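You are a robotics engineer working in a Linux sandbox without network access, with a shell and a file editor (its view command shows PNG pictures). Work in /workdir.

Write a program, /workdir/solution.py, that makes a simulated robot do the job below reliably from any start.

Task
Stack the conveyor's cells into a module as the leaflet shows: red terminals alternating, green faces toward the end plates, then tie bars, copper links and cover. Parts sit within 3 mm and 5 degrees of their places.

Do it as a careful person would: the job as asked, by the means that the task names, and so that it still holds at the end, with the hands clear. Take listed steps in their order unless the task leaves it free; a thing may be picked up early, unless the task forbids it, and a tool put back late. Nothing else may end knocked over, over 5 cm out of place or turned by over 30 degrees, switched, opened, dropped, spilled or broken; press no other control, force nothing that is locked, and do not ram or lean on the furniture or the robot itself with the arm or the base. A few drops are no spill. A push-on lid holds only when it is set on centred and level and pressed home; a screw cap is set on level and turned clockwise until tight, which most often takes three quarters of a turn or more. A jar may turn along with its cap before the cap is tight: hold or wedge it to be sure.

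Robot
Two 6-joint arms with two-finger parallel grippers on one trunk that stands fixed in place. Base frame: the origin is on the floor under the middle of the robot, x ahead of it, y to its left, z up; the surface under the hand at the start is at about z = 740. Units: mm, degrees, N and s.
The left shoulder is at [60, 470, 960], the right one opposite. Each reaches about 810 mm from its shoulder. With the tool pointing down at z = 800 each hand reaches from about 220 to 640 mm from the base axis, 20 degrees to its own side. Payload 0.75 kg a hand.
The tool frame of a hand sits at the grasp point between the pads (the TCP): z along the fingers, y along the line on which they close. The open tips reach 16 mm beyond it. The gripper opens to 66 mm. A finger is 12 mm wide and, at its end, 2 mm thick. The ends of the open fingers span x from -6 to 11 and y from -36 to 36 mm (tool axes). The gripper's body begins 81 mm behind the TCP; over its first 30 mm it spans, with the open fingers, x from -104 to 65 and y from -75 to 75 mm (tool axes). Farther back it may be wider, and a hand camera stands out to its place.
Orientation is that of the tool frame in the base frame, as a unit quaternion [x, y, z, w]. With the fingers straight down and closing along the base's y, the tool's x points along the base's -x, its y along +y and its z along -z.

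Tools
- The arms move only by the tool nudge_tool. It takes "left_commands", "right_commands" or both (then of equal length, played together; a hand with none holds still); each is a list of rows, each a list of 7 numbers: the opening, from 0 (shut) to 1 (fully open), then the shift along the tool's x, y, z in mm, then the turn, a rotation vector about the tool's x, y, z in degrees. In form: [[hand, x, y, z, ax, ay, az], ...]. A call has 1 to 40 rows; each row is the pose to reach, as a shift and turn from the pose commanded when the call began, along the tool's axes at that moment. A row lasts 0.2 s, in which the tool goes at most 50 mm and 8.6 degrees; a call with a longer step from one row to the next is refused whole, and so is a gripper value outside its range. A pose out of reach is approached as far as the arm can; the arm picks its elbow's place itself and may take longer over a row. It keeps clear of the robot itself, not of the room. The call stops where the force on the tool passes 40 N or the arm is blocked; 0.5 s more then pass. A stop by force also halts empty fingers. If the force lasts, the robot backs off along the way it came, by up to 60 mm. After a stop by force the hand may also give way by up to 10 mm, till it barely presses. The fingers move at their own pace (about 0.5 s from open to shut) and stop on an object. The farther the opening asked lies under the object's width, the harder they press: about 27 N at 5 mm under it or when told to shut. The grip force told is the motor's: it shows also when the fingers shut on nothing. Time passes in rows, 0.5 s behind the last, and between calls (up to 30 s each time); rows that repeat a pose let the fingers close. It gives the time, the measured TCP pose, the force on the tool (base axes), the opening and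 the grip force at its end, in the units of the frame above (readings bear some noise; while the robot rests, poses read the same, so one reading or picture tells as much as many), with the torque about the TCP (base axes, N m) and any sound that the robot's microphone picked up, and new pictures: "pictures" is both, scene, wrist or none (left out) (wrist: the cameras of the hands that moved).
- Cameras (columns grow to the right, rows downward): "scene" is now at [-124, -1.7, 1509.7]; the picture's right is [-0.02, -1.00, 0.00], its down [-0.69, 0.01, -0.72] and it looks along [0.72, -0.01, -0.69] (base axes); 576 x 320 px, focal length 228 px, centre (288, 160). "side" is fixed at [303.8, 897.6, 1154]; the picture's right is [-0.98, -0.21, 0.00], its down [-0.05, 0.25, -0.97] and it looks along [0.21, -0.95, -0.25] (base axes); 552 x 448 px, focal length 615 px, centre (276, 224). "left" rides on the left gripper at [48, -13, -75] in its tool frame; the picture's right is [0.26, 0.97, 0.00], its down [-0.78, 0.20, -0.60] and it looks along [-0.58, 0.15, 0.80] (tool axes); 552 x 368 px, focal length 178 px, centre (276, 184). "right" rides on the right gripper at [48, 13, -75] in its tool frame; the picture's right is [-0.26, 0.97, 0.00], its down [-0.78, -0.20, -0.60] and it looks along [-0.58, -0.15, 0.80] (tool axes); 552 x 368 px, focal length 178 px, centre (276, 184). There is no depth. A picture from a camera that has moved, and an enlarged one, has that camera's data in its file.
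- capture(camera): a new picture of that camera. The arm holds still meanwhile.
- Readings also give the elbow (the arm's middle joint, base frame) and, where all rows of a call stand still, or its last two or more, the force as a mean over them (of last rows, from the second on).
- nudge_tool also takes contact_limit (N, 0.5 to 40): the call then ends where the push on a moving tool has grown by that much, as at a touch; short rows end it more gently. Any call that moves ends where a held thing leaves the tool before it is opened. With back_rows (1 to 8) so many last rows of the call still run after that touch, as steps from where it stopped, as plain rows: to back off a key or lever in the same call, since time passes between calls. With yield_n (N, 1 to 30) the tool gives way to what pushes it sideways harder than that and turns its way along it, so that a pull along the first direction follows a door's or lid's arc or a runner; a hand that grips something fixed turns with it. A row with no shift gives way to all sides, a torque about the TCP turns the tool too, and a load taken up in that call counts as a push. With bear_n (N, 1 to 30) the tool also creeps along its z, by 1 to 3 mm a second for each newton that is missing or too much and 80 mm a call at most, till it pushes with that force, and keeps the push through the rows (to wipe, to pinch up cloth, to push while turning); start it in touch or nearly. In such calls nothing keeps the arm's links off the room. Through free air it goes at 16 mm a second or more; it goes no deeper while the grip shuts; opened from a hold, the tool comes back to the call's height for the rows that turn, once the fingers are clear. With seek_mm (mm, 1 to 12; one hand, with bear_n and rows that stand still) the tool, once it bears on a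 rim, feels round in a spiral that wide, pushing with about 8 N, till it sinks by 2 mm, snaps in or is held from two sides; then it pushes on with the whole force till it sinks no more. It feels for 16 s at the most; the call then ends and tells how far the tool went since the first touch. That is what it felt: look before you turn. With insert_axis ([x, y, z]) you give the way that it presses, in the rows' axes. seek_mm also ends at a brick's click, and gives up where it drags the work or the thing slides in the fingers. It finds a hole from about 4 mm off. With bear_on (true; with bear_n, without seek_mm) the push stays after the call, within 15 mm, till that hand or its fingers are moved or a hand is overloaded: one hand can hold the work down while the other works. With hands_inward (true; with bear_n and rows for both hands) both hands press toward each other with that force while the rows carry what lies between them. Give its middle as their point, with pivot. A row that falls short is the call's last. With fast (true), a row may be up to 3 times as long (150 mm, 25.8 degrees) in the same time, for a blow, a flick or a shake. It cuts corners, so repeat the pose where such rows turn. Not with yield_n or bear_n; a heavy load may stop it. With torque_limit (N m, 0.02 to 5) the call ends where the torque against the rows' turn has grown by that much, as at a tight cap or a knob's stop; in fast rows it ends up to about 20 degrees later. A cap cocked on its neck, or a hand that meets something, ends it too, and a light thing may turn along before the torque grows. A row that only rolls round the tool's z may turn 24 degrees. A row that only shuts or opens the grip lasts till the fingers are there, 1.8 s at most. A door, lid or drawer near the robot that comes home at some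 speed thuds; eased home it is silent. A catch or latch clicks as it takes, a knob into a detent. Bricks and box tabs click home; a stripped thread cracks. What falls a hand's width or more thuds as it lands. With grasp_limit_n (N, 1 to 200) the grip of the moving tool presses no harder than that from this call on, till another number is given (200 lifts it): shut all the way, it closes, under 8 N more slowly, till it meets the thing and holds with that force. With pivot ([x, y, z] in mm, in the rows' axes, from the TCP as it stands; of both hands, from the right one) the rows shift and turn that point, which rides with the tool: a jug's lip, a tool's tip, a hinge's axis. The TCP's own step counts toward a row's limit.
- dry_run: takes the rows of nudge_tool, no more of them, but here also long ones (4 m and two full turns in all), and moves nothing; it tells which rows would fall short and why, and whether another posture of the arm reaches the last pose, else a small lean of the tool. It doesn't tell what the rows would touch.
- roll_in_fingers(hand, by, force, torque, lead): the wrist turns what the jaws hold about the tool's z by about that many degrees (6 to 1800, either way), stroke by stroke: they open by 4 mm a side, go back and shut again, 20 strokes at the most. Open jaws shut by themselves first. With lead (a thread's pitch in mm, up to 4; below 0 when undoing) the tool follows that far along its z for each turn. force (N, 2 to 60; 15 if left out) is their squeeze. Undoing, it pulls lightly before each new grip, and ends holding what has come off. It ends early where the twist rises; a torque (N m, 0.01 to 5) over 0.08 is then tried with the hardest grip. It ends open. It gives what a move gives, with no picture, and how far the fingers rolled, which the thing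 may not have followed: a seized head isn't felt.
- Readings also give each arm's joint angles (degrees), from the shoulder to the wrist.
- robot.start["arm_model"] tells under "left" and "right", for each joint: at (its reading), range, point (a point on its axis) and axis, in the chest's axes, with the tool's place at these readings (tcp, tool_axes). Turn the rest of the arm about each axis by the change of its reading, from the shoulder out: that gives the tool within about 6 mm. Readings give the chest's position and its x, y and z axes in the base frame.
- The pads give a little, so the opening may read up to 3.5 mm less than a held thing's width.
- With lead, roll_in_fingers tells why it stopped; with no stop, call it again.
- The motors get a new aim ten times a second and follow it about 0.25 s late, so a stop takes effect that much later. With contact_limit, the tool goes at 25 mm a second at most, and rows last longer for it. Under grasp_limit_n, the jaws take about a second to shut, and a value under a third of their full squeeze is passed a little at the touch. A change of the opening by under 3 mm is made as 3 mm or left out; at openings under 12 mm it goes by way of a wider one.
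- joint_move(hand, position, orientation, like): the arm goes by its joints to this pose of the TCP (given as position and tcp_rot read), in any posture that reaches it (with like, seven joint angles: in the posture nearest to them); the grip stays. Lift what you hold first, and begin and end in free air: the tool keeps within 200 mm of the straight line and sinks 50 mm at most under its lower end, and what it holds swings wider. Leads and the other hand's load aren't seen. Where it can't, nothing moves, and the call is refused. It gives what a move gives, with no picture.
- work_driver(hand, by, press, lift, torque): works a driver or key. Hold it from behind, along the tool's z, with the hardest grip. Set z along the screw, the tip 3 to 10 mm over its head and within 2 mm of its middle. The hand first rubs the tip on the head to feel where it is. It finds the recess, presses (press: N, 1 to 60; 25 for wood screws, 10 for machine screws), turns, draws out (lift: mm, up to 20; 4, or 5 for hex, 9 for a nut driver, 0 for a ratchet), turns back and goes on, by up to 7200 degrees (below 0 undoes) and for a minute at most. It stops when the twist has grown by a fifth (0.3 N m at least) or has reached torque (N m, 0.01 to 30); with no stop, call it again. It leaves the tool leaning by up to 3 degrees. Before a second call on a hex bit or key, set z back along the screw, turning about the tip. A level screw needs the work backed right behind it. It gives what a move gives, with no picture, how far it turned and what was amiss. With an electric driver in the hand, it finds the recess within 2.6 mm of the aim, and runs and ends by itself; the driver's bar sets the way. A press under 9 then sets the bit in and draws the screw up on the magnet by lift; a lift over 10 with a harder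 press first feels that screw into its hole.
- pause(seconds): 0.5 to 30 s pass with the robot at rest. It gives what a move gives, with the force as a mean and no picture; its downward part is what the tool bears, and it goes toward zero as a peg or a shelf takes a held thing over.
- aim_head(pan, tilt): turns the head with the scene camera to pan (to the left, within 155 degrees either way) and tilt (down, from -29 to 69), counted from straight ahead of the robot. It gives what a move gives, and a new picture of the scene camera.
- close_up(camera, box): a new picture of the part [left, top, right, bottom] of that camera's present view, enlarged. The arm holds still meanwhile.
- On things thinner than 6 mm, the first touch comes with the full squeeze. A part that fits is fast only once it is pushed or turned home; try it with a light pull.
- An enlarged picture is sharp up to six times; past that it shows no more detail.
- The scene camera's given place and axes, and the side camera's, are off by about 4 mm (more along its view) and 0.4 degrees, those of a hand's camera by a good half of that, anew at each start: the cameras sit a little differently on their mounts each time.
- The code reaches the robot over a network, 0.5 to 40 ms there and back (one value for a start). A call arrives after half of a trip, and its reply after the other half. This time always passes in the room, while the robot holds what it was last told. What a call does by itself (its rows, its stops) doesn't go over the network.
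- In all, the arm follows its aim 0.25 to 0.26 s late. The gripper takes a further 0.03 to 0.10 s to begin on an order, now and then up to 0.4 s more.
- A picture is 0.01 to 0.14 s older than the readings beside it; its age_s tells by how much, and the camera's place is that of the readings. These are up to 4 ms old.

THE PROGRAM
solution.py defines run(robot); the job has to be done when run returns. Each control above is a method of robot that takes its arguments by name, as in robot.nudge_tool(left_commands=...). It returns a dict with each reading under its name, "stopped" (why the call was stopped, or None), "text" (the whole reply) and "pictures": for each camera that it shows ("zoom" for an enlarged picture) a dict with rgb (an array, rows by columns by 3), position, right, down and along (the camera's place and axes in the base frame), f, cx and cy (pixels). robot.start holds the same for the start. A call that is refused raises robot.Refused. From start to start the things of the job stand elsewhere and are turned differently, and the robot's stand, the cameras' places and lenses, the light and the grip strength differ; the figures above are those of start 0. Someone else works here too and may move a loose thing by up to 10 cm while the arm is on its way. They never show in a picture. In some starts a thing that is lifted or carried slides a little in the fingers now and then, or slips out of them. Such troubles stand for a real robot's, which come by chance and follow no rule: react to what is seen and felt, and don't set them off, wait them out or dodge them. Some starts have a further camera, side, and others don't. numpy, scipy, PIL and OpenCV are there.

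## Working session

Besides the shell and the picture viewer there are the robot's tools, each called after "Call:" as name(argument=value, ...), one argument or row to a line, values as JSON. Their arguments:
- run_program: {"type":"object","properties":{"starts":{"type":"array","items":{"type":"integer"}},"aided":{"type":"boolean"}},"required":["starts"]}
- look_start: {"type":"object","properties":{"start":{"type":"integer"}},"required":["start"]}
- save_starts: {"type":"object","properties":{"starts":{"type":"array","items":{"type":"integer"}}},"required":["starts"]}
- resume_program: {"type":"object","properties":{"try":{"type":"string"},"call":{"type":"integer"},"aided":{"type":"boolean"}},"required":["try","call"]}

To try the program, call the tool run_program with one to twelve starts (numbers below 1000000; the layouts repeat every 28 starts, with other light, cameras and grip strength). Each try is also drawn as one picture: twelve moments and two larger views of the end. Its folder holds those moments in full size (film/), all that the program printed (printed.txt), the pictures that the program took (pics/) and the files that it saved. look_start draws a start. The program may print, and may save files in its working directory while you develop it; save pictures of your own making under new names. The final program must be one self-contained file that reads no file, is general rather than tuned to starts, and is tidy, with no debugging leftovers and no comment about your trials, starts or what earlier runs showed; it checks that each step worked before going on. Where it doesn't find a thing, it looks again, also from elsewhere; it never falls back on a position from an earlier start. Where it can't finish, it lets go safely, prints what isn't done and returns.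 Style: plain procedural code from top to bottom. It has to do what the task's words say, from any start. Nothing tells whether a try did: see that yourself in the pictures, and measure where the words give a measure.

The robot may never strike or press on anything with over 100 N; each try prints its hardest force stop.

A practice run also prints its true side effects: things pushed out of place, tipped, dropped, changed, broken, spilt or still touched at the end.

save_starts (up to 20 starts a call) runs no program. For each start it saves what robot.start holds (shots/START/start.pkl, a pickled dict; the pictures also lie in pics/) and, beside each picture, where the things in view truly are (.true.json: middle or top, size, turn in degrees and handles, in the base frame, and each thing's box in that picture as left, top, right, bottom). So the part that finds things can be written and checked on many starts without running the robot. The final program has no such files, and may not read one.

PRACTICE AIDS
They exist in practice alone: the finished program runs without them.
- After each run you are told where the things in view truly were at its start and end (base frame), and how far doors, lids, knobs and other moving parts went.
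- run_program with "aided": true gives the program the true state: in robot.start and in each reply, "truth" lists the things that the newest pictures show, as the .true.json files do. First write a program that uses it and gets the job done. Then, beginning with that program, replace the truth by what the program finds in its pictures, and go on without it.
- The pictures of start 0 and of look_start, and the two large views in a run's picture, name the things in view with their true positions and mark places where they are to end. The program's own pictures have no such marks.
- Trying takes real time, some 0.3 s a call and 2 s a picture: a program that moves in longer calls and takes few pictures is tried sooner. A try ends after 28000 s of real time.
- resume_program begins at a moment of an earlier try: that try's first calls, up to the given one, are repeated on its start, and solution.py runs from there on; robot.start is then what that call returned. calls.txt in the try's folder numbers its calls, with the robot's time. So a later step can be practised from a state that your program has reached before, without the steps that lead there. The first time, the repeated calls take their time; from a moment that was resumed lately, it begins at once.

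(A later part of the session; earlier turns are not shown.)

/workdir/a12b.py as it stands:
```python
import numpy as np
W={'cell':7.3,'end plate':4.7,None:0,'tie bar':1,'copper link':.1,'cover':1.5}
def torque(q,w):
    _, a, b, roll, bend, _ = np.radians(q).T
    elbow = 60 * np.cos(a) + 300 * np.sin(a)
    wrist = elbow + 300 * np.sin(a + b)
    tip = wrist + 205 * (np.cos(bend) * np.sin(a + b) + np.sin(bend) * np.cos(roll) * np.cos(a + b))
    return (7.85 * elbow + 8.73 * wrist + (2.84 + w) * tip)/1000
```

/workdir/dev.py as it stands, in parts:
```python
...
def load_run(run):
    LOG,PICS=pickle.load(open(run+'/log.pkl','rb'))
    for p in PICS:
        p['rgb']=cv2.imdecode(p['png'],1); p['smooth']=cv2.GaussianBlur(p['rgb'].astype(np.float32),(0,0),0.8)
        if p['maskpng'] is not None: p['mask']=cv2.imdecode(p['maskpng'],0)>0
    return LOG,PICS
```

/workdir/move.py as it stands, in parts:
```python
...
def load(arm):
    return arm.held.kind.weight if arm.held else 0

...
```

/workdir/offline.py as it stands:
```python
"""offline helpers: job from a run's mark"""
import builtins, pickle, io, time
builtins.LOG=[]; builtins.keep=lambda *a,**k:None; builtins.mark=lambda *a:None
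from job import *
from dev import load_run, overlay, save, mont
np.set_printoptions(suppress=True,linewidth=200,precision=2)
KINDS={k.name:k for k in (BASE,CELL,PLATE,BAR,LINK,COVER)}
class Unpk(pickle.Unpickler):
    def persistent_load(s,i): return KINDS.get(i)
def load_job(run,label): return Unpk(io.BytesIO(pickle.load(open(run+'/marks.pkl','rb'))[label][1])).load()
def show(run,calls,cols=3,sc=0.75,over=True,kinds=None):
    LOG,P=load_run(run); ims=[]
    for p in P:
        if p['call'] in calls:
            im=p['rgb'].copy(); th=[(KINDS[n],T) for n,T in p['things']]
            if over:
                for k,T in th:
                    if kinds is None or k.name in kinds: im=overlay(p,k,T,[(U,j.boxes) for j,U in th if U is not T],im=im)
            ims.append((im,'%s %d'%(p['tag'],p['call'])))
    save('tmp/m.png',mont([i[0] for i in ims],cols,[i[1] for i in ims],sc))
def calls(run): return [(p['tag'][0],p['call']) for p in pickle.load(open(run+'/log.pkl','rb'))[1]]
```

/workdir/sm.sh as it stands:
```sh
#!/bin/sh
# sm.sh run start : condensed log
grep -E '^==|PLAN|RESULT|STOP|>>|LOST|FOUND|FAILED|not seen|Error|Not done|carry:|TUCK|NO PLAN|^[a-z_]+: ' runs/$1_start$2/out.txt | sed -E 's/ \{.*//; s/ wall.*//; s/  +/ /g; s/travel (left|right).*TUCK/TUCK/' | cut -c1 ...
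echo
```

```bash
cd /workdir && for s in 39 13 12 36; do echo "#### $s"; ./sm.sh 038 $s 600; done
```

```text
#### 39

start 0:
seen 9: {view_from: the viewpoint is out of reach}
s0 40: r c10 L37x q42>31(142,-171,0); r c5 L0 q46>21; R 0.94 [ 0.69 0.52 -0.02];
s1 79: r c34 L38x q50H>30(142,-201,0); { TUCK}
p 95: r c10 L8x q29>25(-78,-232,0); l c13 D40L15 q20>55H(-139,98,0); r c8 D49L8 q30>41t21/76; R 0.84 [ 0.16 1.21 -0.01];
s2 177: l c13 D40L15 q28>55H(-139,98,0); r c7 D49L8 q38>44Ht21/71; R 0.84 [-0.63 1.25 0.4 ];
s3 261: l c14 D40L15 q38H>55H(-139,98,0); r c7 D49L8 q37>39t21/80; R 0.84 [ 0.31 -0.8 0.06];
s4 343: l c14 D49L8 q7>23(-122,307,50); l c13 D40L15 q20>55H(-139,98,0); r c7 D49L8 q38>51Ht21/57; R 0.85 [-0.66 -0.26 -0.12];
s5 432: l c13 D40L15 q14>55H(-139,98,0); r c7 D50L0 q34>50Ht21/58; {carry: the cell has slid in the fingers} {FAILED} r c7 D50L0 q33>50Ht21/58; R 0.84 [-0.8 -1.65 0.03];
s6 520: l c15 D40L15 q52H>55H(-139,98,0); r c7 D50L0 q34>53Ht18/53; R 0.84 [-0.4 -0.18 0.39];
s7 601: l c16 D49L8 q38H>42H(93,424,50); l c15 D46L30 q38H>62Ht21/41; R 0.83 [ 0.32 -0.25 -0.33];
s8 687: l c8 D47L23 q36>56Ht21/50; R 0.81 [-0.56 0.05 0.2 ];
s9 745: r c6 L8 q49>43; R 0.92 [-0.84 0.54 0.24];
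s10 779: r c4 L8 q34>39; R 0.89 [0.66 2.81 0.33]; R 0.83 [0.67 1.87 0.34];
s11 806: r c4 L8 q27>30; {carry: the tie bar does not go in} {FAILED} r c4 L8 q42>25; R 0.93 [0.14 0.59 0.16];
s12 923: r c6 L8 q21>49; R 0.91 [-1.06 -0.06 1.74];
s13 945: r c11 L23 q22>36; R 0.91 [-0.97 -0.84 -1.12];
s14 980: r c6 L8 q16>35; R 0.9 [ 0.66 -0.06 1.21];
s15 1007: r c7 L23 q21>29; R 0.91 [ 0.11 -0.19 1.07];
s16 1031: r c6 L8 q22>33; R 0.91 [-0.11 0.19 -0.2 ];
s17 1057: r c6 L8 q22>26; R 0.9 [-0.39 0.63 1.6 ];
s18 1077: r c6 L8 q29>16; R 0.87 [-0.43 0.54 -2.56];
s19 1103: r c6 L15 q63>25; R 0.89 [0.54 1.23 0.07];
end 1148:

#### 13

start 0:
seen 9:
s0 44: r c15 L52x q52H>57H(123,-194,0); l c14 L45x q53H>57H(1,-15,24); r c5 L15 q41>43; R 0.91 [ 0.47 -0.13 -0.04];
s1 131:
p 131: l c13 D49L8 q9>42H(-139,43,0); r c10 D50L0 q48H>58Ht21/44; R 0.83 [-0.11 -1.62 0.07];
s2 199: l c10 D47L23a5 q27>60Ht21/41; R 0.85 [-0.37 1.05 0.58];
s3 259: l c10 D48L15 q27>56Ht21/47; R 0.83 [-0.66 1.01 -0.17];
s4 317: l c8 D49L8 q46H>55Ht21/50; R 0.8 [ 0.36 1.11 -0.51];
s5 360: l c8 D50L0 q1>54Ht21/51; R 0.88 [ 0.62 -0.23 -0.09];
s6 404: l c8 D50L0 q12>49Ht21/60; R 0.85 [ 0.42 -0.83 -0.19];
s7 451: l c9 D50L0 q35>45Ht21/68; R 0.89 [ 0.06 -0.78 -0.25];
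s8 500: l c7 D49L8 q23>46Ht21/66; R 0.87 [ 0.68 -1.44 0.03];
s9 570: r c14 L8 q42>44(-140,73,0); l c7 L8 q42>43; R 0.93 [-0.31 -0.44 -0.01];
s10 616: r c5 L15 q29>48; R 0.93 [1.01 1.31 0.46];
s11 647: r c4 L8 q31>43; R 0.92 [1.03 0.35 0.22];
s12 687: r c18 L8 q23>50(-159,13,0); l c9 L30 q42>49; R 0.89 [-0.2 -0.94 -0.45];
s13 724: r c14 L0x q36>28(-77,-226,0); r c8 L30 q27>51; R 0.86 [ 0.5 -0.9 -1.36];
s14 780: r c6 L15 q22>50; R 0.86 [-0.35 -0.75 -1.73];
s15 813: r c6 L15 q17>41; R 0.92 [ 0.33 0.12 -0.98];
s16 838: r c6 L15 q21>44; R 0.92 [ 0.03 -0.43 1.16];
s17 867: r c6 L8 q18>39; R 0.92 [ 0.74 -0.64 -1. ];
s18 901: r c6 L8 q22>39; R 0.89 [0.29 0.4 1.81];
s19 932: r c5 L15 q59>42; R 0.9 [ 0.71 -0.15 -0.02];
end 965:

#### 12

start 0:
seen 9: {view_from: the viewpoint is out of reach} {view_from: the viewpoint is out of reach}
s0 38: r c21 DRAGL45x q60H>42H(141,93,0); r c12 L52x q41>21(41,33,24); r c5 L8 q42>29; R 0.91 [0.76 0.11 0.1 ];
s1 105:
p 105: r c12 D39L23 q40H>50Ht21/59; R 0.9 [-0.29 0.13 0.1 ];
s2 150: l c13 D48L15 q31>38H(-123,307,50); r c11 D48L15a5 q43H>47Ht21/65; R 0.82 [0.34 0.07 0.34];
s3 243: r c11 D47L23a5 q49H>56Ht21/50; R 0.89 [ 0.87 -1.86 0.24];
s4 307: l c13 D49L8 q30>48H(-122,332,50); r c10 D48L15 q50H>52Ht21/55; R 0.79 [-0.47 0.14 0.09];
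s5 387: r c23 D37L45a10 q52H>55H(-17,-477,0); {carry: the cell hangs too low} {FAILED} {set_down: the spot is taken} {set_down: there is no free way for the hand} {LOST cell [458.39 92.87 812.5 ]} {FOUND cell [456.38 91.59 808.59] 90 [ -3.74 -1.49 11.46 -0.76 -90.1 -0.25]} RISE l c10 h-69 slip -30; {LOST cell [455.17 90.63 812. ]} {FOUND cell [467.88 99.86 810.79] 92 [ -0.56 8.98 12.04 -6.68 -91.76 -7.39]} RISE l c10 h-69 slip -30; {LOST cell [466.04 98.77 811.45]} {FOUND cell [485.09 98.94 790.6 ] 0 [ 6.04 1.95 -7.6 -0.6 0.1 -2.67]} l c23 D14L15 q41H>47H(-51,307,50); r c12 D48L15a11 q53H>56Ht
s6 560: l c24 D28L30a5 q47H>53H(-50,448,50); l c11 D49L8 q32>42H(-123,307,50); r c9 D49L8 q51H>54Ht21/52; R 0.79 [0.25 0.02 0.46];
s7 692: l c54 DRAGD10L60a5 q64H>59H(92,357,50);
    >> 700 nudge_tool stopped in row 7 (left hand): the held thing left the tool; the commanded pose is now the m
 {STOP [598.85 26.4 903.01] [26.55 63.45 32.77 59.93 60.15 97.2 ] 0.0} {carry: the part has slipped out of the fingers} {FAILED} {LOST cell [605.7 16.97 814.21]} {FOUND cell [605.19 20.09 790.16] 0 [ -0.51 3.12 -24.04 -0.49 4.38 -0.34]} l c46 DRAGD26L53a10 q62H>51H(93,474,50); {carry: the cell has slid in the fingers} {FAILED} r c9 L8 q35>34(-18,-207,0); r c31 D26L60a14 q59H>64H(2,-357,0); {carry: the cell hangs too low} {FAILED} r c8 D49L8 q33>47Ht21/65; R 0.85 [-1.05 -1.43 0.24];
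s8 851: l c14 D49L8 q49H>55H(-123,307,50); r c10 D49L8a5 q48H>51Ht21/57; R 0.73 [-0.23 -1.08 1.02];
s9 951: r c13 L23x q40>32(23,-417,0); r c6 L8 q34>36; R 0.93 [-0.04 0.57 0.06];
s10 1003: r c4 L8 q30>36; R 0.94 [0.76 1.15 0.2 ];
s11 1031: r c4 L8 q45>28; R 0.89 [0.55 0.17 0.43];
s12 1070: r c6 L8 q34>45; R 0.91 [-1.6 -0.35 -0.61];
s13 1092: r c8 L15 q22>38; R 0.87 [0.2 0.32 0.81];
s14 1126: r c6 L8 q23>37; R 0.89 [-0.47 -0.07 2.4 ];
s15 1153: r c6 L8 q26>37; R 0.92 [-0.47 -0.25 -1.02];
s16 1184: r c6 L8 q29>23; R 0.9 [-0.13 -1.01 0.68];
s17 1208: r c6 L8 q43>19; R 0.89 [ 0.64 -1.39 -1.99];
s18 1244: r c23 L45a10 q30>38(-98,-208,0); r c6 L8 q24>19; R 0.94 [-0.28 -0.67 -0.4 ];
s19 1280: r c40 L45xa40 q62>53(82,-387,0); r c4 L8 q53>30; R 0.91 [-0.43 -0.04 0.19];
end 1333:

#### 36

start 0:
seen 9:
s0 42: r c22 DRAGL52x q59H>46H(141,42,0); r c15 L45x q46H>55(121,-228,0); r c11 L37x q41>22(41,-48,24); r c5 L8 q40>28; R 0.91 [ 0.05 -0.11 0.06];
s1 112:
p 112: l c12 D49L8 q17>48H(-139,102,0); r c8 D48L15 q34>51Ht21/59; R 0.87 [ 0.53 0.07 -0.52];
s2 195: l c12 D49L8 q25>48H(-139,102,0); r c8 D49L8 q46H>50Ht21/60; R 0.85 [-0.23 0.29 -0.08];
s3 278: l c13 D40L15 q32>43H(-139,102,0); r c8 D49L8a5 q36>54Ht21/51; R 0.86 [-0.57 0.2 0.11];
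s4 346: l c15 D49L8a5 q44H>48H(-139,102,0); r c9 D50L0 q41H>54Ht21/51; R 0.91 [-0.64 -1.11 0.15];
s5 429: l c12 D46L30 q4>61Ht21/42; R 0.87 [-0.3 -1.17 -0.2 ];
s6 490: l c9 D48L15 q18>59Ht21/42; R 0.84 [ 0.43 -1.68 0.28];
s7 538: l c11 D48L15 q35H>55Ht18/49; R 0.83 [ 0.02 -1.48 0.27];
s8 607: l c6 D49L8 q26>53Ht18/52; R 0.83 [ 0.37 -2.54 0.19];
s9 674: r c8 L30 q24>42H; R 0.94 [-0.28 -0.43 0.09];
s10 708: r c4 L8 q25>45; R 0.9 [-0.18 1.75 0.08];
s11 731: r c4 L8 q29>36;
    >> 739 nudge_tool stopped in row 6 (right hand): the held thing left the tool; the commanded pose is now the 
 {STOP [ 456.17 -456.41 880.04] [ 6.87 14.53 107.12 -10.12 57.99 -85.35] 0.0} {carry: the part has slipped out of the fingers} {FAILED} {LOST tie bar [ 456.46 -457.85 859.6 ]} {FOUND tie bar [ 447.88 -456.26 739.8 ] 0 [ -8.58 1.59 -119.79 -1.18 -0.4 179.61]} r c4 L8 q29>29; R 0.94 [0.35 1.71 0.09];
s12 781: r c8 L15 q34>52; R 0.91 [-0.08 -1.85 -1.03];
s13 810: r c7 L8 q21>47; R 0.91 [-0.14 -1.5 -0.28];
s14 861: r c9 L30 q20>34; R 0.89 [ 0.18 -0.96 -0.11];
s15 883: r c6 L8 q22>39; R 0.91 [0.63 0.2 1.55];
s16 905: r c6 L8 q19>32; R 0.88 [-0.35 -2.93 -2.25]; R 0.85 [-0.31 -2.75 -2.1 ]; {carry: the copper link is off its place} {FAILED} r c10 L30a10 q22>25; R 0.88 [ 0.26 -2.02 -2.04];
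s17 975: r c6 L8 q21>25; R 0.9 [-0.32 -2.48 -1.15];
s18 1001: r c6 L8 q26>25; R 0.93 [-0.31 -1.06 0.43];
s19 1022: r c4 L8 q45>39; R 0.91 [-0.86 -0.58 0.07];
end 1053:
```

```bash
cd /workdir && cat > a44.py <<'E'
"""cell placing statistics"""
import re,sys,glob,numpy as np
np.set_printoptions(suppress=True,precision=1,linewidth=200)
def vec(l): return np.array(re.findall(r'\[([^\]]*)\]',l)[-1].split(),float)
rows=[]
for f in sorted(sum((glob.glob('runs/%s_start*/out.txt'%r) for r in sys.argv[1:]),[])):
    k=0; out=[]; L=open(f).read().splitlines()
    for i,l in enumerate(L):
        if l.startswith('== s') and l[4].isdigit(): k=int(re.findall(r'\d+',l)[0])
        if l.startswith('PLAN'): arm=l.split()[1]; downs=[]
        if l.startswith('  down'): downs.append(vec(l))
        if l.startswith('  RESULT cell') and downs:
            oth=[vec(m)[1] for m in L[i+1:i+4] if m.startswith('    other')]
            r=vec(l); rows.append((k,arm=='l',downs[-1][1],r[1],len(downs),*(oth+[np.nan]*3)[:3])); out.append('%s%d d%.1f r%.1f o%s'%(arm,len(downs),downs[-1][1],r[1],','.join('%.1f'%o for o in oth[:2])))
    print(f[5:16],' | '.join(out))
R=np.array(rows)
for a in (0,1):
    S=R[R[:,1]==a]; print('left' if a else 'right',len(S),'down %.2f+-%.2f'%(S[:,2].mean(),S[:,2].std()),'result %.2f+-%.2f'%(S[:,3].mean(),S[:,3].std()),'r-d %.2f+-%.2f'%((S[:,3]-S[:,2]).mean(),(S[:,3]-S[:,2]).std()))
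for k in range(1,9):
    S=R[R[:,0]==k]; print(k,np.nanmean(S[:,2:],0))
E
python3 a44.py 038 2>/dev/null
```

```text
038_start12 r1 d-0.8 r0.1 o1.0 | r1 d0.2 r0.1 o0.4,0.8 | r2 d-0.2 r-1.9 o-1.6,-0.9 | r1 d0.7 r0.1 o-0.3,0.1 | r1 d0.8 r-0.5 o-0.9,-0.6 | r1 d0.5 r0.0 o-0.5,-0.2 | r1 d0.1 r-1.4 o-1.8,-1.5 | r1 d0.8 r-1.1 o-1.4,-1.5
038_start13 r1 d0.2 r-1.6 o-0.9 | l2 d0.5 r1.1 o0.3,1.2 | l1 d0.3 r1.0 o0.5,0.7 | l1 d0.6 r1.1 o0.6,0.9 | l1 d0.1 r-0.2 o-0.7,-0.7 | l1 d0.4 r-0.8 o-0.9,-1.1 | l1 d1.0 r-0.8 o-0.8,-0.6 | l1 d0.3 r-1.4 o-1.1,-0.9
038_start36 r2 d-0.0 r0.1 o0.4 | r1 d-0.5 r0.3 o0.1,0.9 | r1 d-0.8 r0.2 o0.2,0.6 | r1 d0.7 r-1.1 o-0.9,-0.3 | l1 d-0.2 r-1.2 o-1.0,-0.8 | l1 d0.5 r-1.7 o-1.9,-1.6 | l1 d0.1 r-1.5 o-2.2,-1.8 | l1 d-0.1 r-2.5 o-2.4,-2.4
038_start39 r2 d-0.4 r1.2 o1.1 | r1 d0.6 r1.2 o0.8,1.6 | r1 d0.1 r-0.8 o-1.2,-1.1 | r2 d0.5 r-0.3 o-0.2,0.1 | r1 d-0.0 r-1.6 o-1.8,-1.8 | r1 d0.3 r-0.2 o-1.3,-1.1 | l1 d-0.9 r-0.2 o-0.5,-0.2 | l1 d0.8 r0.1 o-0.4,-0.2
038_start49 r1 d0.0 r-0.1 o0.8 | r1 d-0.5 r-0.1 o0.2,1.1 | r2 d-0.1 r0.7 o1.1,1.4 | r2 d0.7 r-1.1 o-0.7,-0.2 | l1 d-0.8 r-1.3 o-1.1,-0.9 | l1 d-0.7 r-2.2 o-2.3,-1.9 | l2 d0.1 r-2.4 o-2.2,-2.0 | l1 d-0.3 r-1.1 o-1.2,-0.9
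038_start51 r1 d0.6 r1.1 o0.9 | r2 d0.7 r1.4 o0.7,1.1 | r1 d-0.3 r0.2 o-0.2,0.2 | r1 d0.7 r1.2 o0.7,0.3 | r1 d0.1 r-0.0 o-0.3,-0.2 | l2 d-0.4 r-0.2 o0.3,0.4 | l1 d-0.4 r0.5 o1.1,1.3 | l1 d0.8 r0.0 o0.1,0.3
038_start68 r1 d0.1 r1.8 o0.7 | r3 d0.7 r0.9 o1.0,0.6 | r2 d0.9 r-1.5 o-1.3,-0.9 | r1 d0.1 r0.0 o-0.0,0.2 | r2 d0.7 r0.6 o0.9,1.4 | r1 d-0.1 r-1.3 o-0.9,-0.5 | r2 d-0.5 r-0.7 o-0.3,0.1 | r1 d0.5 r2.5 o-1.2,-0.8
038_start69 r2 d-0.1 r-1.0 o-0.4 | l1 d0.2 r-0.3 o0.2,0.8 | r1 d0.8 r-0.4 o-0.4,-0.1 | l2 d-0.5 r-0.0 o0.0,0.4 | l2 d-0.9 r-1.3 o-1.4,-1.4 | l2 d-0.4 r-1.4 o-1.4,-1.0 | l1 d-0.1 r-1.1 o-1.2,-0.8 | l3 d0.4 r-0.9 o-1.8,-1.5
right 38 down 0.20+-0.47 result -0.08+-1.02 r-d -0.28+-1.10
left 26 down 0.03+-0.53 result -0.73+-0.99 r-d -0.75+-0.99
1 [-0.   0.2  1.4  0.4  nan  nan]
2 [0.2 0.6 1.5 0.5 1.  nan]
3 [ 0.1 -0.3  1.4 -0.4 -0.   0.5]
4 [ 0.4 -0.   1.4 -0.1  0.2  0.5]
5 [-0.  -0.7  1.2 -0.8 -0.6 -0.4]
6 [ 0.  -1.   1.2 -1.1 -0.9 -0.6]
7 [-0.1 -1.   1.2 -1.  -0.7 -0.3]
8 [ 0.4 -0.6  1.2 -1.2 -1.  -0.6]
```

```bash
cd /workdir && ls start0/pics shots | head -40; f=$(ls shots/*/pics/*scene*.true.json | head -1); python3 -c "
import json,sys
d=json.load(open('$f')); print(json.dumps(d)[:1500])"
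```

```text
shots:
0
1
10
11
12
13
14
15
16
17
18
19
2
20
21
22
23
24
25
26
27
3
4
5
6
7
8
9

start0/pics:
000_left.json
000_left.png
000_right.json
000_right.png
000_scene.json
000_scene.png
000_side.json
000_side.png
{"time_s": 0.0, "things": [{"name": "green-faced short cell", "centre": [333.0, 117.0, 842.0], "size": [26.0, 148.0, 104.0], "yaw": -180.0, "tilt": 0, "foot_top_z": [790.0, 894.0], "box": [227, 195, 273, 217]}, {"name": "short cell", "centre": [405.0, 117.0, 842.0], "size": [26.0, 148.0, 104.0], "yaw": -180.0, "tilt": 0, "foot_top_z": [790.0, 894.0], "box": [230, 179, 273, 200]}, {"name": "short cell", "centre": [477.0, 117.0, 842.0], "size": [26.0, 148.0, 104.0], "yaw": -180.0, "tilt": 0, "foot_top_z": [790.0, 894.0], "box": [233, 165, 274, 185]}, {"name": "short cell", "centre": [549.0, 117.0, 842.0], "size": [26.0, 148.0, 104.0], "yaw": -180.0, "tilt": 0, "foot_top_z": [790.0, 894.0], "box": [236, 153, 274, 172]}, {"name": "short cell", "centre": [333.0, 283.0, 842.0], "size": [26.0, 148.0, 104.0], "yaw": -180.0, "tilt": 0, "foot_top_z": [790.0, 894.0], "box": [177, 196, 227, 218]}, {"name": "short cell", "centre": [405.0, 283.0, 842.0], "size": [26.0, 148.0, 104.0], "yaw": -180.0, "tilt": 0, "foot_top_z": [790.0, 894.0], "box": [183, 180, 231, 201]}, {"name": "short cell", "centre": [549.0, 283.0, 842.0], "size": [26.0, 148.0, 104.0], "yaw": -180.0, "tilt": 0, "foot_top_z": [790.0, 894.0], "box": [194, 153, 235, 173]}, {"name": "green-faced short cell", "centre": [477.0, 283.0, 842.0], "size": [26.0, 148.0, 104.0], "yaw": -180.0, "tilt": 0, "foot_top_z": [790.0, 894.0], "box": [202, 166, 233, 186]}, {"name": "eared end plate", "centre": [663.0, -214.0, 802.0], "size": [18
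```

View /workdir/runs/038_start36/film.png

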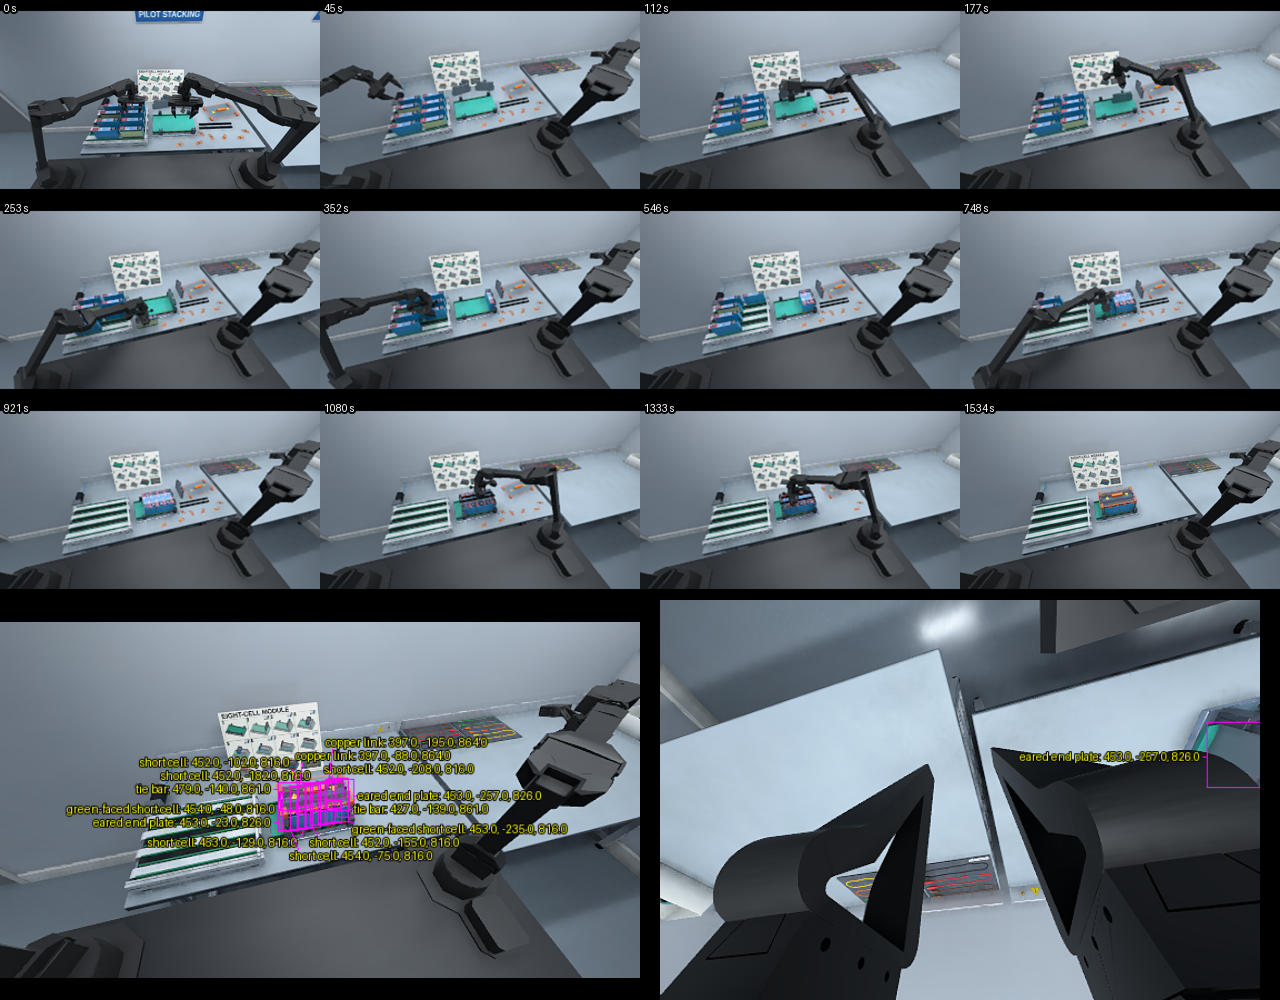

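```bash
cd /workdir && grep -A14 "LOST tie bar" runs/038_start49/out.txt | cut -c1-160; grep -A8 "LOST tie bar" runs/038_start36/out.txt | cut -c1-160;  grep -h -B8 "^FOUND" runs/038_start{69,51,68}/out.txt | grep -E "trace|FOUND" | cut -c1-130 | head -70; python3 -c "
from offline import *
print(calls('runs/038_start49')[-8:]); show('runs/038_start49',[873,874,875,876,877,878],3,0.75,False)"
```

```text
LOST tie bar [ 520.61 -456.89  766.1 ]
  travel right 138.0 [[25.0, 88.0, 66.0], [25.0, 88.0, 66.0], [-10.0, 98.0, 93.0], [-10.0, 98.0, 93.0]] 
  trace 0.3 [1.01 0.77] [ 517. -456.  740.] 1 [ 521. -457.  740.] 0 [0.55]
  trace 0.3 [1.01 0.77] [ 517. -456.  740.] 1 [ 517. -465.  740.] 0 [0.89]
  trace 5 [0.96 0.93] [ 522. -460.  733.] 10 [ 521. -457.  740.] 0 [0.55]
  trace 5 [0.96 1.02] [ 522. -460.  732.] 10 [ 517. -465.  740.] 0 [0.89]
FOUND tie bar [ 522.03 -460.19  732.46] 10 [  1.43  -3.3  -33.64  14.99   2.16 179.29]
NO PLAN tie bar [ 522.03 -460.19  732.46]
build: no tie bar could be put in its place
Not done, as these parts are missing: tie bar, copper link, copper link, copper link, copper link, copper link, copper link, copper link, cover
== end call 879 t 1274 wall 2044 cpu 157 {'joint_move': 11, 'aim_head': 2, 'close_up': 211, 'nudge_tool': 1638}
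LOST tie bar [ 456.46 -457.85  859.6 ]
  travel right 215.0 [[6.0, 97.0, 74.0], [6.0, 97.0, 74.0], [-12.0, 99.0, 92.0], [-12.0, 99.0, 92.0]] 
  trace 0.3 [1.03 1.02] [ 448. -456.  740.] 0 [ 456. -458.  740.] 0 [0.15]
  trace 0.3 [1.03 0.93] [ 448. -456.  740.] 0 [ 448. -452.  740.] 0 [0.98]
  trace 5 [0.98 0.93] [ 453. -460.  733.] 7 [ 456. -458.  740.] 0 [0.15]
  trace 5 [0.97 0.93] [ 450. -458.  736.] 8 [ 448. -452.  740.] 0 [0.98]
FOUND tie bar [ 447.88 -456.26  739.8 ] 0 [  -8.58    1.59 -119.79   -1.18   -0.4   179.61]
PLAN r c4 L8 q29>29 tie bar [ 447.88 -456.26  739.8 ]
  travel right 43.0 [[-13.0, 100.0, 92.0], [-13.0, 100.0, 92.0], [22.0, 112.0, 47.0], [22.0, 112.0, 47.0]] 
  trace 0.3 [0.91 0.57] [472.  -9. 764.] 1 [489.  11. 764.] 0 [0.33]
  trace 0.3 [0.91 0.57] [472.  -9. 764.] 1 [478.  -2. 764.] 0 [0.61]
  trace 5 [0.62 0.49] [468. -19. 767.] 13 [489.  11. 764.] 0 [0.33]
  trace 5 [0.85 0.53] [481. -10. 760.] 4 [478.  -2. 764.] 0 [0.61]
  trace 5 [0.85 0.56] [472. -10. 765.] 1 [459.  -7. 769.] 23 [0.67]
  trace 5 [0.85 0.53] [482. -10. 760.] 4 [488.  -3. 766.] 8 [0.51]
  trace 5 [0.52 0.48] [449.  -3. 795.] 101 [437.  -3. 790.] 90 [0.62]
  trace 5 [0.29 0.52] [508. -15. 780.] 75 [521. -14. 790.] 88 [0.63]
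FOUND cell [472.27  -9.41 763.96] 0 [-16.83 -20.29 -82.91  12.4   15.06  22.1 ]
  trace 0.3 [0.99 0.7 ] [ 659. -228.  740.] 0 [ 666. -225.  740.] 0 [0.7]
  trace 0.3 [0.99 0.7 ] [ 659. -228.  740.] 0 [ 684. -229.  740.] 0 [0.74]
  trace 5 [0.92 0.68] [ 660. -229.  739.] 0 [ 666. -225.  740.] 0 [0.7]
  trace 5 [0.51 0.7 ] [ 678. -225.  754.] 4 [ 684. -229.  755.] 0 [0.74]
  trace 5 [0.58 0.97] [ 664. -232.  755.] 47 [ 668. -226.  756.] 45 [1.01]
  trace 5 [0.52 0.71] [ 692. -240.  762.] 14 [ 692. -224.  769.] 8 [0.65]
  trace 5 [0.6  0.94] [ 620. -226.  774.] 63 [ 637. -241.  778.] 80 [0.92]
  trace 5 [0.51 0.74] [ 672. -194.  805.] 96 [ 684. -201.  809.] 90 [0.74]
FOUND end plate [ 658.94 -228.32  739.82] 0 [ -7.51  -3.03 -30.18  -0.16   0.57   0.18]
  trace 0.3 [0.92 0.44] [309. -47. 740.] 1 [327. -44. 740.] 0 [0.24]
  trace 0.3 [0.92 0.44] [309. -47. 740.] 1 [314. -52. 740.] 0 [0.48]
  trace 5 [0.85 0.44] [309. -47. 740.] 1 [327. -44. 740.] 0 [0.24]
  trace 5 [0.85 0.44] [309. -47. 740.] 1 [314. -52. 740.] 0 [0.48]
  trace 5 [0.85 0.44] [309. -47. 740.] 1 [322. -44. 742.] 8 [0.37]
  trace 5 [0.85 0.44] [309. -47. 740.] 1 [301. -42. 745.] 24 [0.58]
  trace 5 [0.36 0.23] [324. -49. 766.] 74 [348. -35. 769.] 81 [0.53]
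  trace 5 [0.51 0.14] [271. -48. 789.] 97 [272. -53. 790.] 90 [0.45]
FOUND cell [308.99 -47.03 739.92] 0 [ -17.68   -3.26 -134.77    6.18   -5.8    -7.16]
  trace 0.3 [1.04 0.89] [ 446. -628.  740.] 0 [ 446. -629.  740.] 0 [0.74]
  trace 0.3 [1.04 0.89] [ 446. -628.  740.] 0 [ 446. -632.  740.] 0 [0.9]
  trace 5 [0.98 1.02] [ 448. -631.  736.] 6 [ 446. -629.  740.] 0 [0.74]
  trace 5 [0.98 1.03] [ 449. -631.  736.] 6 [ 446. -632.  740.] 0 [0.9]
FOUND tie bar [ 446.04 -628.11  739.86] 0 [ -0.42   0.78 -29.79   0.22   0.6    1.54]
[('r', 845), ('r', 861), ('r', 864), ('r', 866), ('s', 876), ('s', 877), ('s', 878), ('s', 879)]
```

View /workdir/tmp/m.png

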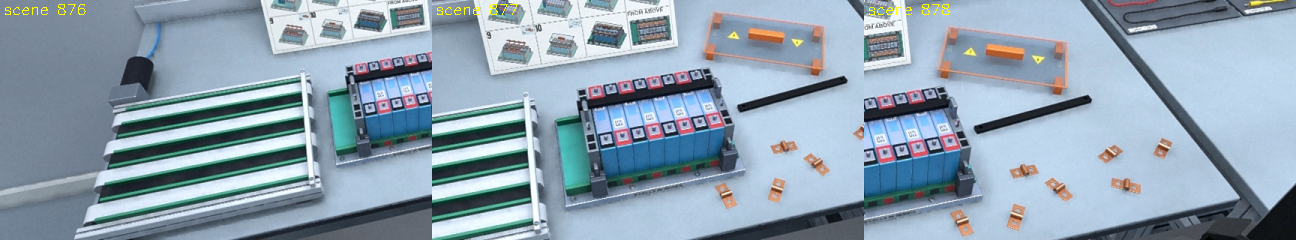

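```bash
cd /workdir && awk '/^== s5/,/^== s6/' runs/038_start12/out.txt | grep -v -E "trace|hunt" | cut -c1-170 | head -90;  python3 -c "
from offline import *
print([c for c in calls('runs/038_start12') if 387<c[1]<480])"
```

```text
== s5 call 387 t 544 wall 885 cpu 85 {'joint_move': 7, 'aim_head': 2, 'close_up': 115, 'nudge_tool': 666}
PLAN r c23 D37L45a10 q52H>55H(-17,-477,0) cell [526.94  18.3  790.  ]
  travel right 36.0 [[49.0, 32.0, 116.0], [49.0, 32.0, 116.0], [40.0, 61.0, 50.0], [42.0, 63.0, 47.0]] 
  sight 0.85 [-0.59 -0.32  0.51 -0.41  0.05  0.5 ]
  gap 27.9 33.1 [-0.5   2.15  0.15  0.4   1.25  1.79]
  held 0.87 [ 4.77 -0.32  5.82  0.38  6.53 -0.56] [0.89 0.25 0.16 0.21 0.56 0.08] 177 26.4
ANEW r c18 D36L37a12 q46H>59H(-51,382,50)
  routes [(22, 30), (23, 30), (22, 30), (22, 27), (23, 27), (22, 27)]
  travel right 23.0 [[52.0, 51.0, 50.0], [52.0, 34.0, 66.0], [52.0, 38.0, 60.0], [58.0, 37.0, 58.0]] 
  held 0.84 [-0.24  0.69 -0.01 -0.36 -0.17 -0.23] [0.88 0.26 0.15 0.21 0.55 0.08] 0 26.4
  watch 4.4 3.8 [527.45  24.51 874.45]
  held 0.88 [-0.39  0.64 -0.04 -0.36 -0.29 -0.17] [0.86 0.24 0.15 0.2  0.54 0.07] 0 26.4
  watch -0.7 -1.4 [514.83  36.64 912.28]
  held 0.88 [-0.29  0.77 -0.01 -0.35 -0.2  -0.25] [0.86 0.24 0.15 0.21 0.54 0.08] 0 26.4
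  watch 19.5 17.5 [479.75  61.72 889.4 ]
carry: the cell hangs too low
FAILED
  routes [(36, 9), (36, 9), (36, 9), (36, 9), (36, 9), (36, 9)]
  travel right 36.0 [[51.0, 36.0, 65.0], [51.0, 36.0, 65.0], [58.0, 34.0, 61.0], [58.0, 37.0, 58.0]] 
  held 0.85 [-1.91  1.14  1.69 -0.8  -0.31  0.14] [0.88 0.26 0.15 0.21 0.55 0.08] 1 26.4
  watch -3.9 -6.5 [455.25  91.22 842.73]
  held 0.9 [-1.13 -0.67  1.73  0.08  0.2   0.8 ] [0.85 0.25 0.15 0.2  0.54 0.07] 1 26.2
  sink 10.5 0.2
  sink 10.3 -0.0
  set [ 2.5   1.58  7.39  1.23  0.16 -0.13]
set_down: the spot is taken
set_down: there is no free way for the hand
LOST cell [458.39  92.87 812.5 ]
  sink 10.4 0.4
  sink 10.1 -0.0
  set [1.74 0.21 7.13 1.34 0.57 0.07]
  travel right 99.0 [[51.0, 43.0, 60.0], [51.0, 43.0, 60.0], [-12.0, 99.0, 93.0], [-12.0, 99.0, 93.0]] 
FOUND cell [456.38  91.59 808.59] 90 [ -3.74  -1.49  11.46  -0.76 -90.1   -0.25]
PLAN RISE l c10 h-69 slip -30 cell [456.38  91.59 808.59]
  travel left 39.0 [[-12.0, 99.0, 92.0], [-12.0, 99.0, 92.0], [16.0, 123.0, 52.0], [19.0, 123.0, 51.0]] 
  sight 0.74 [-1.21 -0.96  3.41  0.52 -0.55 -0.13]
  gap 6.5 [0.71 0.28 0.33 0.36 0.01 0.14]
LOST cell [455.17  90.63 812.  ]
  swung 6.5
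  travel left 110.0 [[45.0, 31.0, 110.0], [45.0, 31.0, 110.0], [-12.0, 99.0, 92.0], [-12.0, 99.0, 92.0]] 
FOUND cell [467.88  99.86 810.79] 92 [ -0.56   8.98  12.04  -6.68 -91.76  -7.39]
PLAN RISE l c10 h-69 slip -30 cell [467.88  99.86 810.79]
  travel left 26.0 [[-13.0, 100.0, 91.0], [-13.0, 100.0, 91.0], [16.0, 133.0, 43.0], [16.0, 133.0, 43.0]] 
  sight 0.69 [-1.84 -1.09  0.66  0.95  2.31  0.02]
  gap 6.5 [ 0.36  0.35 -0.04  0.49  0.08  0.3 ]
LOST cell [466.04  98.77 811.45]
  swung 6.5
  travel left 61.0 [[47.0, 35.0, 104.0], [47.0, 35.0, 104.0], [-12.0, 99.0, 92.0], [-12.0, 99.0, 92.0]] 
FOUND cell [485.09  98.94 790.6 ] 0 [ 6.04  1.95 -7.6  -0.6   0.1  -2.67]
PLAN l c23 D14L15 q41H>47H(-51,307,50) cell [485.09  98.94 790.6 ]
  travel left 27.0 [[-12.0, 99.0, 92.0], [-12.0, 99.0, 92.0], [39.0, 57.0, 78.0], [39.0, 57.0, 78.0]] 
  sight 0.9 [-9.82 -1.7   6.83  0.27  0.3  -0.56]
  gap 26.4 32.9 [ 0.52  0.15  1.08  0.15 -0.14  0.17]
  held 0.82 [ 0.46  0.34  0.17 -0.02 -0.16  0.11] [0.47 0.35 0.16 0.25 0.3  0.09] 1 26.4
  routes [(24, 13), (24, 14), (24, 15), (22, 11), (23, 11), (21, 12)]
  travel left 22.0 [[40.0, 58.0, 77.0], [41.0, 56.0, 79.0], [46.0, 45.0, 78.0], [46.0, 49.0, 74.0]] 
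  held 0.87 [ 0.13  0.05  0.23  0.16 -0.4   0.04] [0.46 0.33 0.14 0.23 0.29 0.09] 2 26.4
  watch -4.5 -4.8 [451.32  66.91 828.03]
  held 0.88 [ 0.26  0.32  0.21  0.08 -0.33 -0.12] [0.48 0.31 0.15 0.23 0.3  0.09] 1 26.4
  watch -4.9 -5.2 [453.3   44.75 828.5 ]
  held 0.88 [ 0.52  0.63  0.1  -0.08 -0.17 -0.19] [0.48 0.35 0.17 0.25 0.3  0.09] 1 26.4
  sink 8.3 6.4
  set [ 0.73  1.7  -1.12  0.29  0.3  -0.04]
PLAN r c12 D48L15a11 q53H>56Ht21/48 cell [456.19  19.83 790.  ]
  travel left 23.0 [[45.0, 47.0, 78.0], [45.0, 47.0, 78.0], [-12.0, 99.0, 92.0], [-12.0, 99.0, 92.0]] 
  travel right 26.0 [[-12.0, 98.0, 93.0], [-12.0, 98.0, 93.0], [47.0, 42.0, 75.0], [47.0, 42.0, 75.0]] 
  sight 0.89 [-0.12 -0.7  -0.57 -0.18 -0.04  0.31]
  gap 27.7 33.0 [-0.62  3.31  2.14 -0.62 -0.16  1.89]
  held 0.81 [ 4.55  0.07  1.23 -0.07  5.19 -0.79] [0.55 0.2  0.15 0.14 0.35 0.07] 125 26.4
carry: there is no way on for the cell as it lies in the fingers
FAILED
  routes [(30, 10), (30, 11), (30, 11), (21, 9), (21, 10), (21, 9)]
  travel right 21.0 [[54.0, 41.0, 71.0], [54.0, 35.0, 78.0], [55.0, 34.0, 79.0], [58.0, 32.0, 79.0]] 
  held 0.78 [-0.54  0.41  0.26 -0.26 -0.33 -0.1 ] [0.56 0.23 0.16 0.16 0.35 0.09] 1 26.4
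  watch -0.4 -0.9 [457.69  17.46 831.92]
  held 0.82 [-0.46  0.37  0.21 -0.24 -0.28 -0.07] [0.54 0.23 0.15 0.16 0.34 0.09] 1 26.4
  sink 4.5 1.8
  set [-1.19 -5.03 -0.3   0.68 -1.05  0.  ]
PLAN r c12 D40L15a5 q52H>56Ht21/47 cell [454.87  14.1  789.43]
  travel right 35.0 [[49.0, 32.0, 84.0], [49.0, 32.0, 84.0], [47.0, 42.0, 76.0], [47.0, 42.0, 76.0]] 
  sight 0.87 [-0.53 -0.58 -0.04 -0.11  0.04 -0.51]
  gap 26.9 32.4 [ 0.14  0.12  0.21 -0.06 -0.48 -0.25]
  held 0.87 [ 0.59  0.1   0.91  0.23  0.51 -0.35] [0.46 0.23 0.15 0.17 0.29 0.07] 2 26.4
  routes [(23, 23), (26, 27), (33, 29), (23, 19), (23, 21), (22, 21)]
  travel right 23.0 [[52.0, 43.0, 72.0], [52.0, 39.0, 75.0], [53.0, 45.0, 104.0], [53.0, 46.0, 102.0]] 
  held 0.81 [ 0.11  0.54  1.08 -0.07  0.2  -0.35] [0.45 0.26 0.15 0.18 0.28 0.07] 0 26.4
  watch -6.2 -6.7 [454.11  -5.37 839.66]
  held 0.82 [ 0.1   0.5   1.1  -0.05  0.19 -0.34] [0.44 0.28 0.14 0.19 0.28 0.08] 0 26.4
  watch -7.0 -7.7 [450.32 -17.86 840.57]
  held 0.83 [ 0.19  0.52  1.04 -0.05  0.25 -0.37] [0.4  0.33 0.14 0.22 0.25 0.08] 1 26.4
[('r', 389), ('r', 396), ('r', 398), ('r', 400), ('r', 402), ('r', 404), ('r', 406), ('s', 425), ('s', 426), ('s', 427), ('s', 428), ('l', 430), ('l', 439), ('s', 445), ('s', 446), ('s', 447), ('s', 448), ('l', 450), ('l', 457), ('s', 461), ('s', 462), ('s', 463), ('s', 464), ('l', 466), ('l', 472), ('l', 474), ('l', 476), ('l', 478)]
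```

```bash
cd /workdir && python3 -c "
from offline import *
from a12b import torque
LOG_,P=load_run('runs/038_start12')
for p in P:
    if 389<=p['call']<=406: print(p['call'],p['q'].round(1),torque(p['q'],7.3).round(2))
show('runs/038_start12',[400,402,404,406,430,439,450,457,466],3,0.75,True,['cell'])"; sed -n '397,403p' runs/038_start12/calls.txt | cut -c1-200; grep -h "watch" runs/038_start*/out.txt | awk '{print $2,$3}' | sort -n | tail -12
```

```text
389 [ 35.8  42.   64.   41.1  47.  116.7] 13.05
396 [ 38.6  51.6  50.9  34.9  49.9 122.7] 13.83
398 [ 38.6  51.5  38.9  29.4  61.9 131.9] 13.9
400 [ 40.1  51.4  32.2  28.1  67.4 133.7] 13.87
402 [ 43.9  51.3  36.1  28.3  65.1 130.9] 13.86
404 [ 47.8  55.5  36.1  26.8  60.7 133.6] 14.14
406 [ 48.   58.2  37.8  27.6  57.7 132. ] 14.23
397 566.8 s nudge_tool
398 566.8 s close_up
399 568.2 s nudge_tool
400 568.2 s close_up
401 569.2 s nudge_tool
402 569.2 s close_up
403 571.9 s nudge_tool
5.8 5.5
5.8 5.8
5.9 5.1
6.0 5.3
6.3 -0.0
6.4 0.7
7.6 1.5
7.6 6.9
8.2 7.8
9.3 8.9
10.6 9.9
19.5 17.5
```

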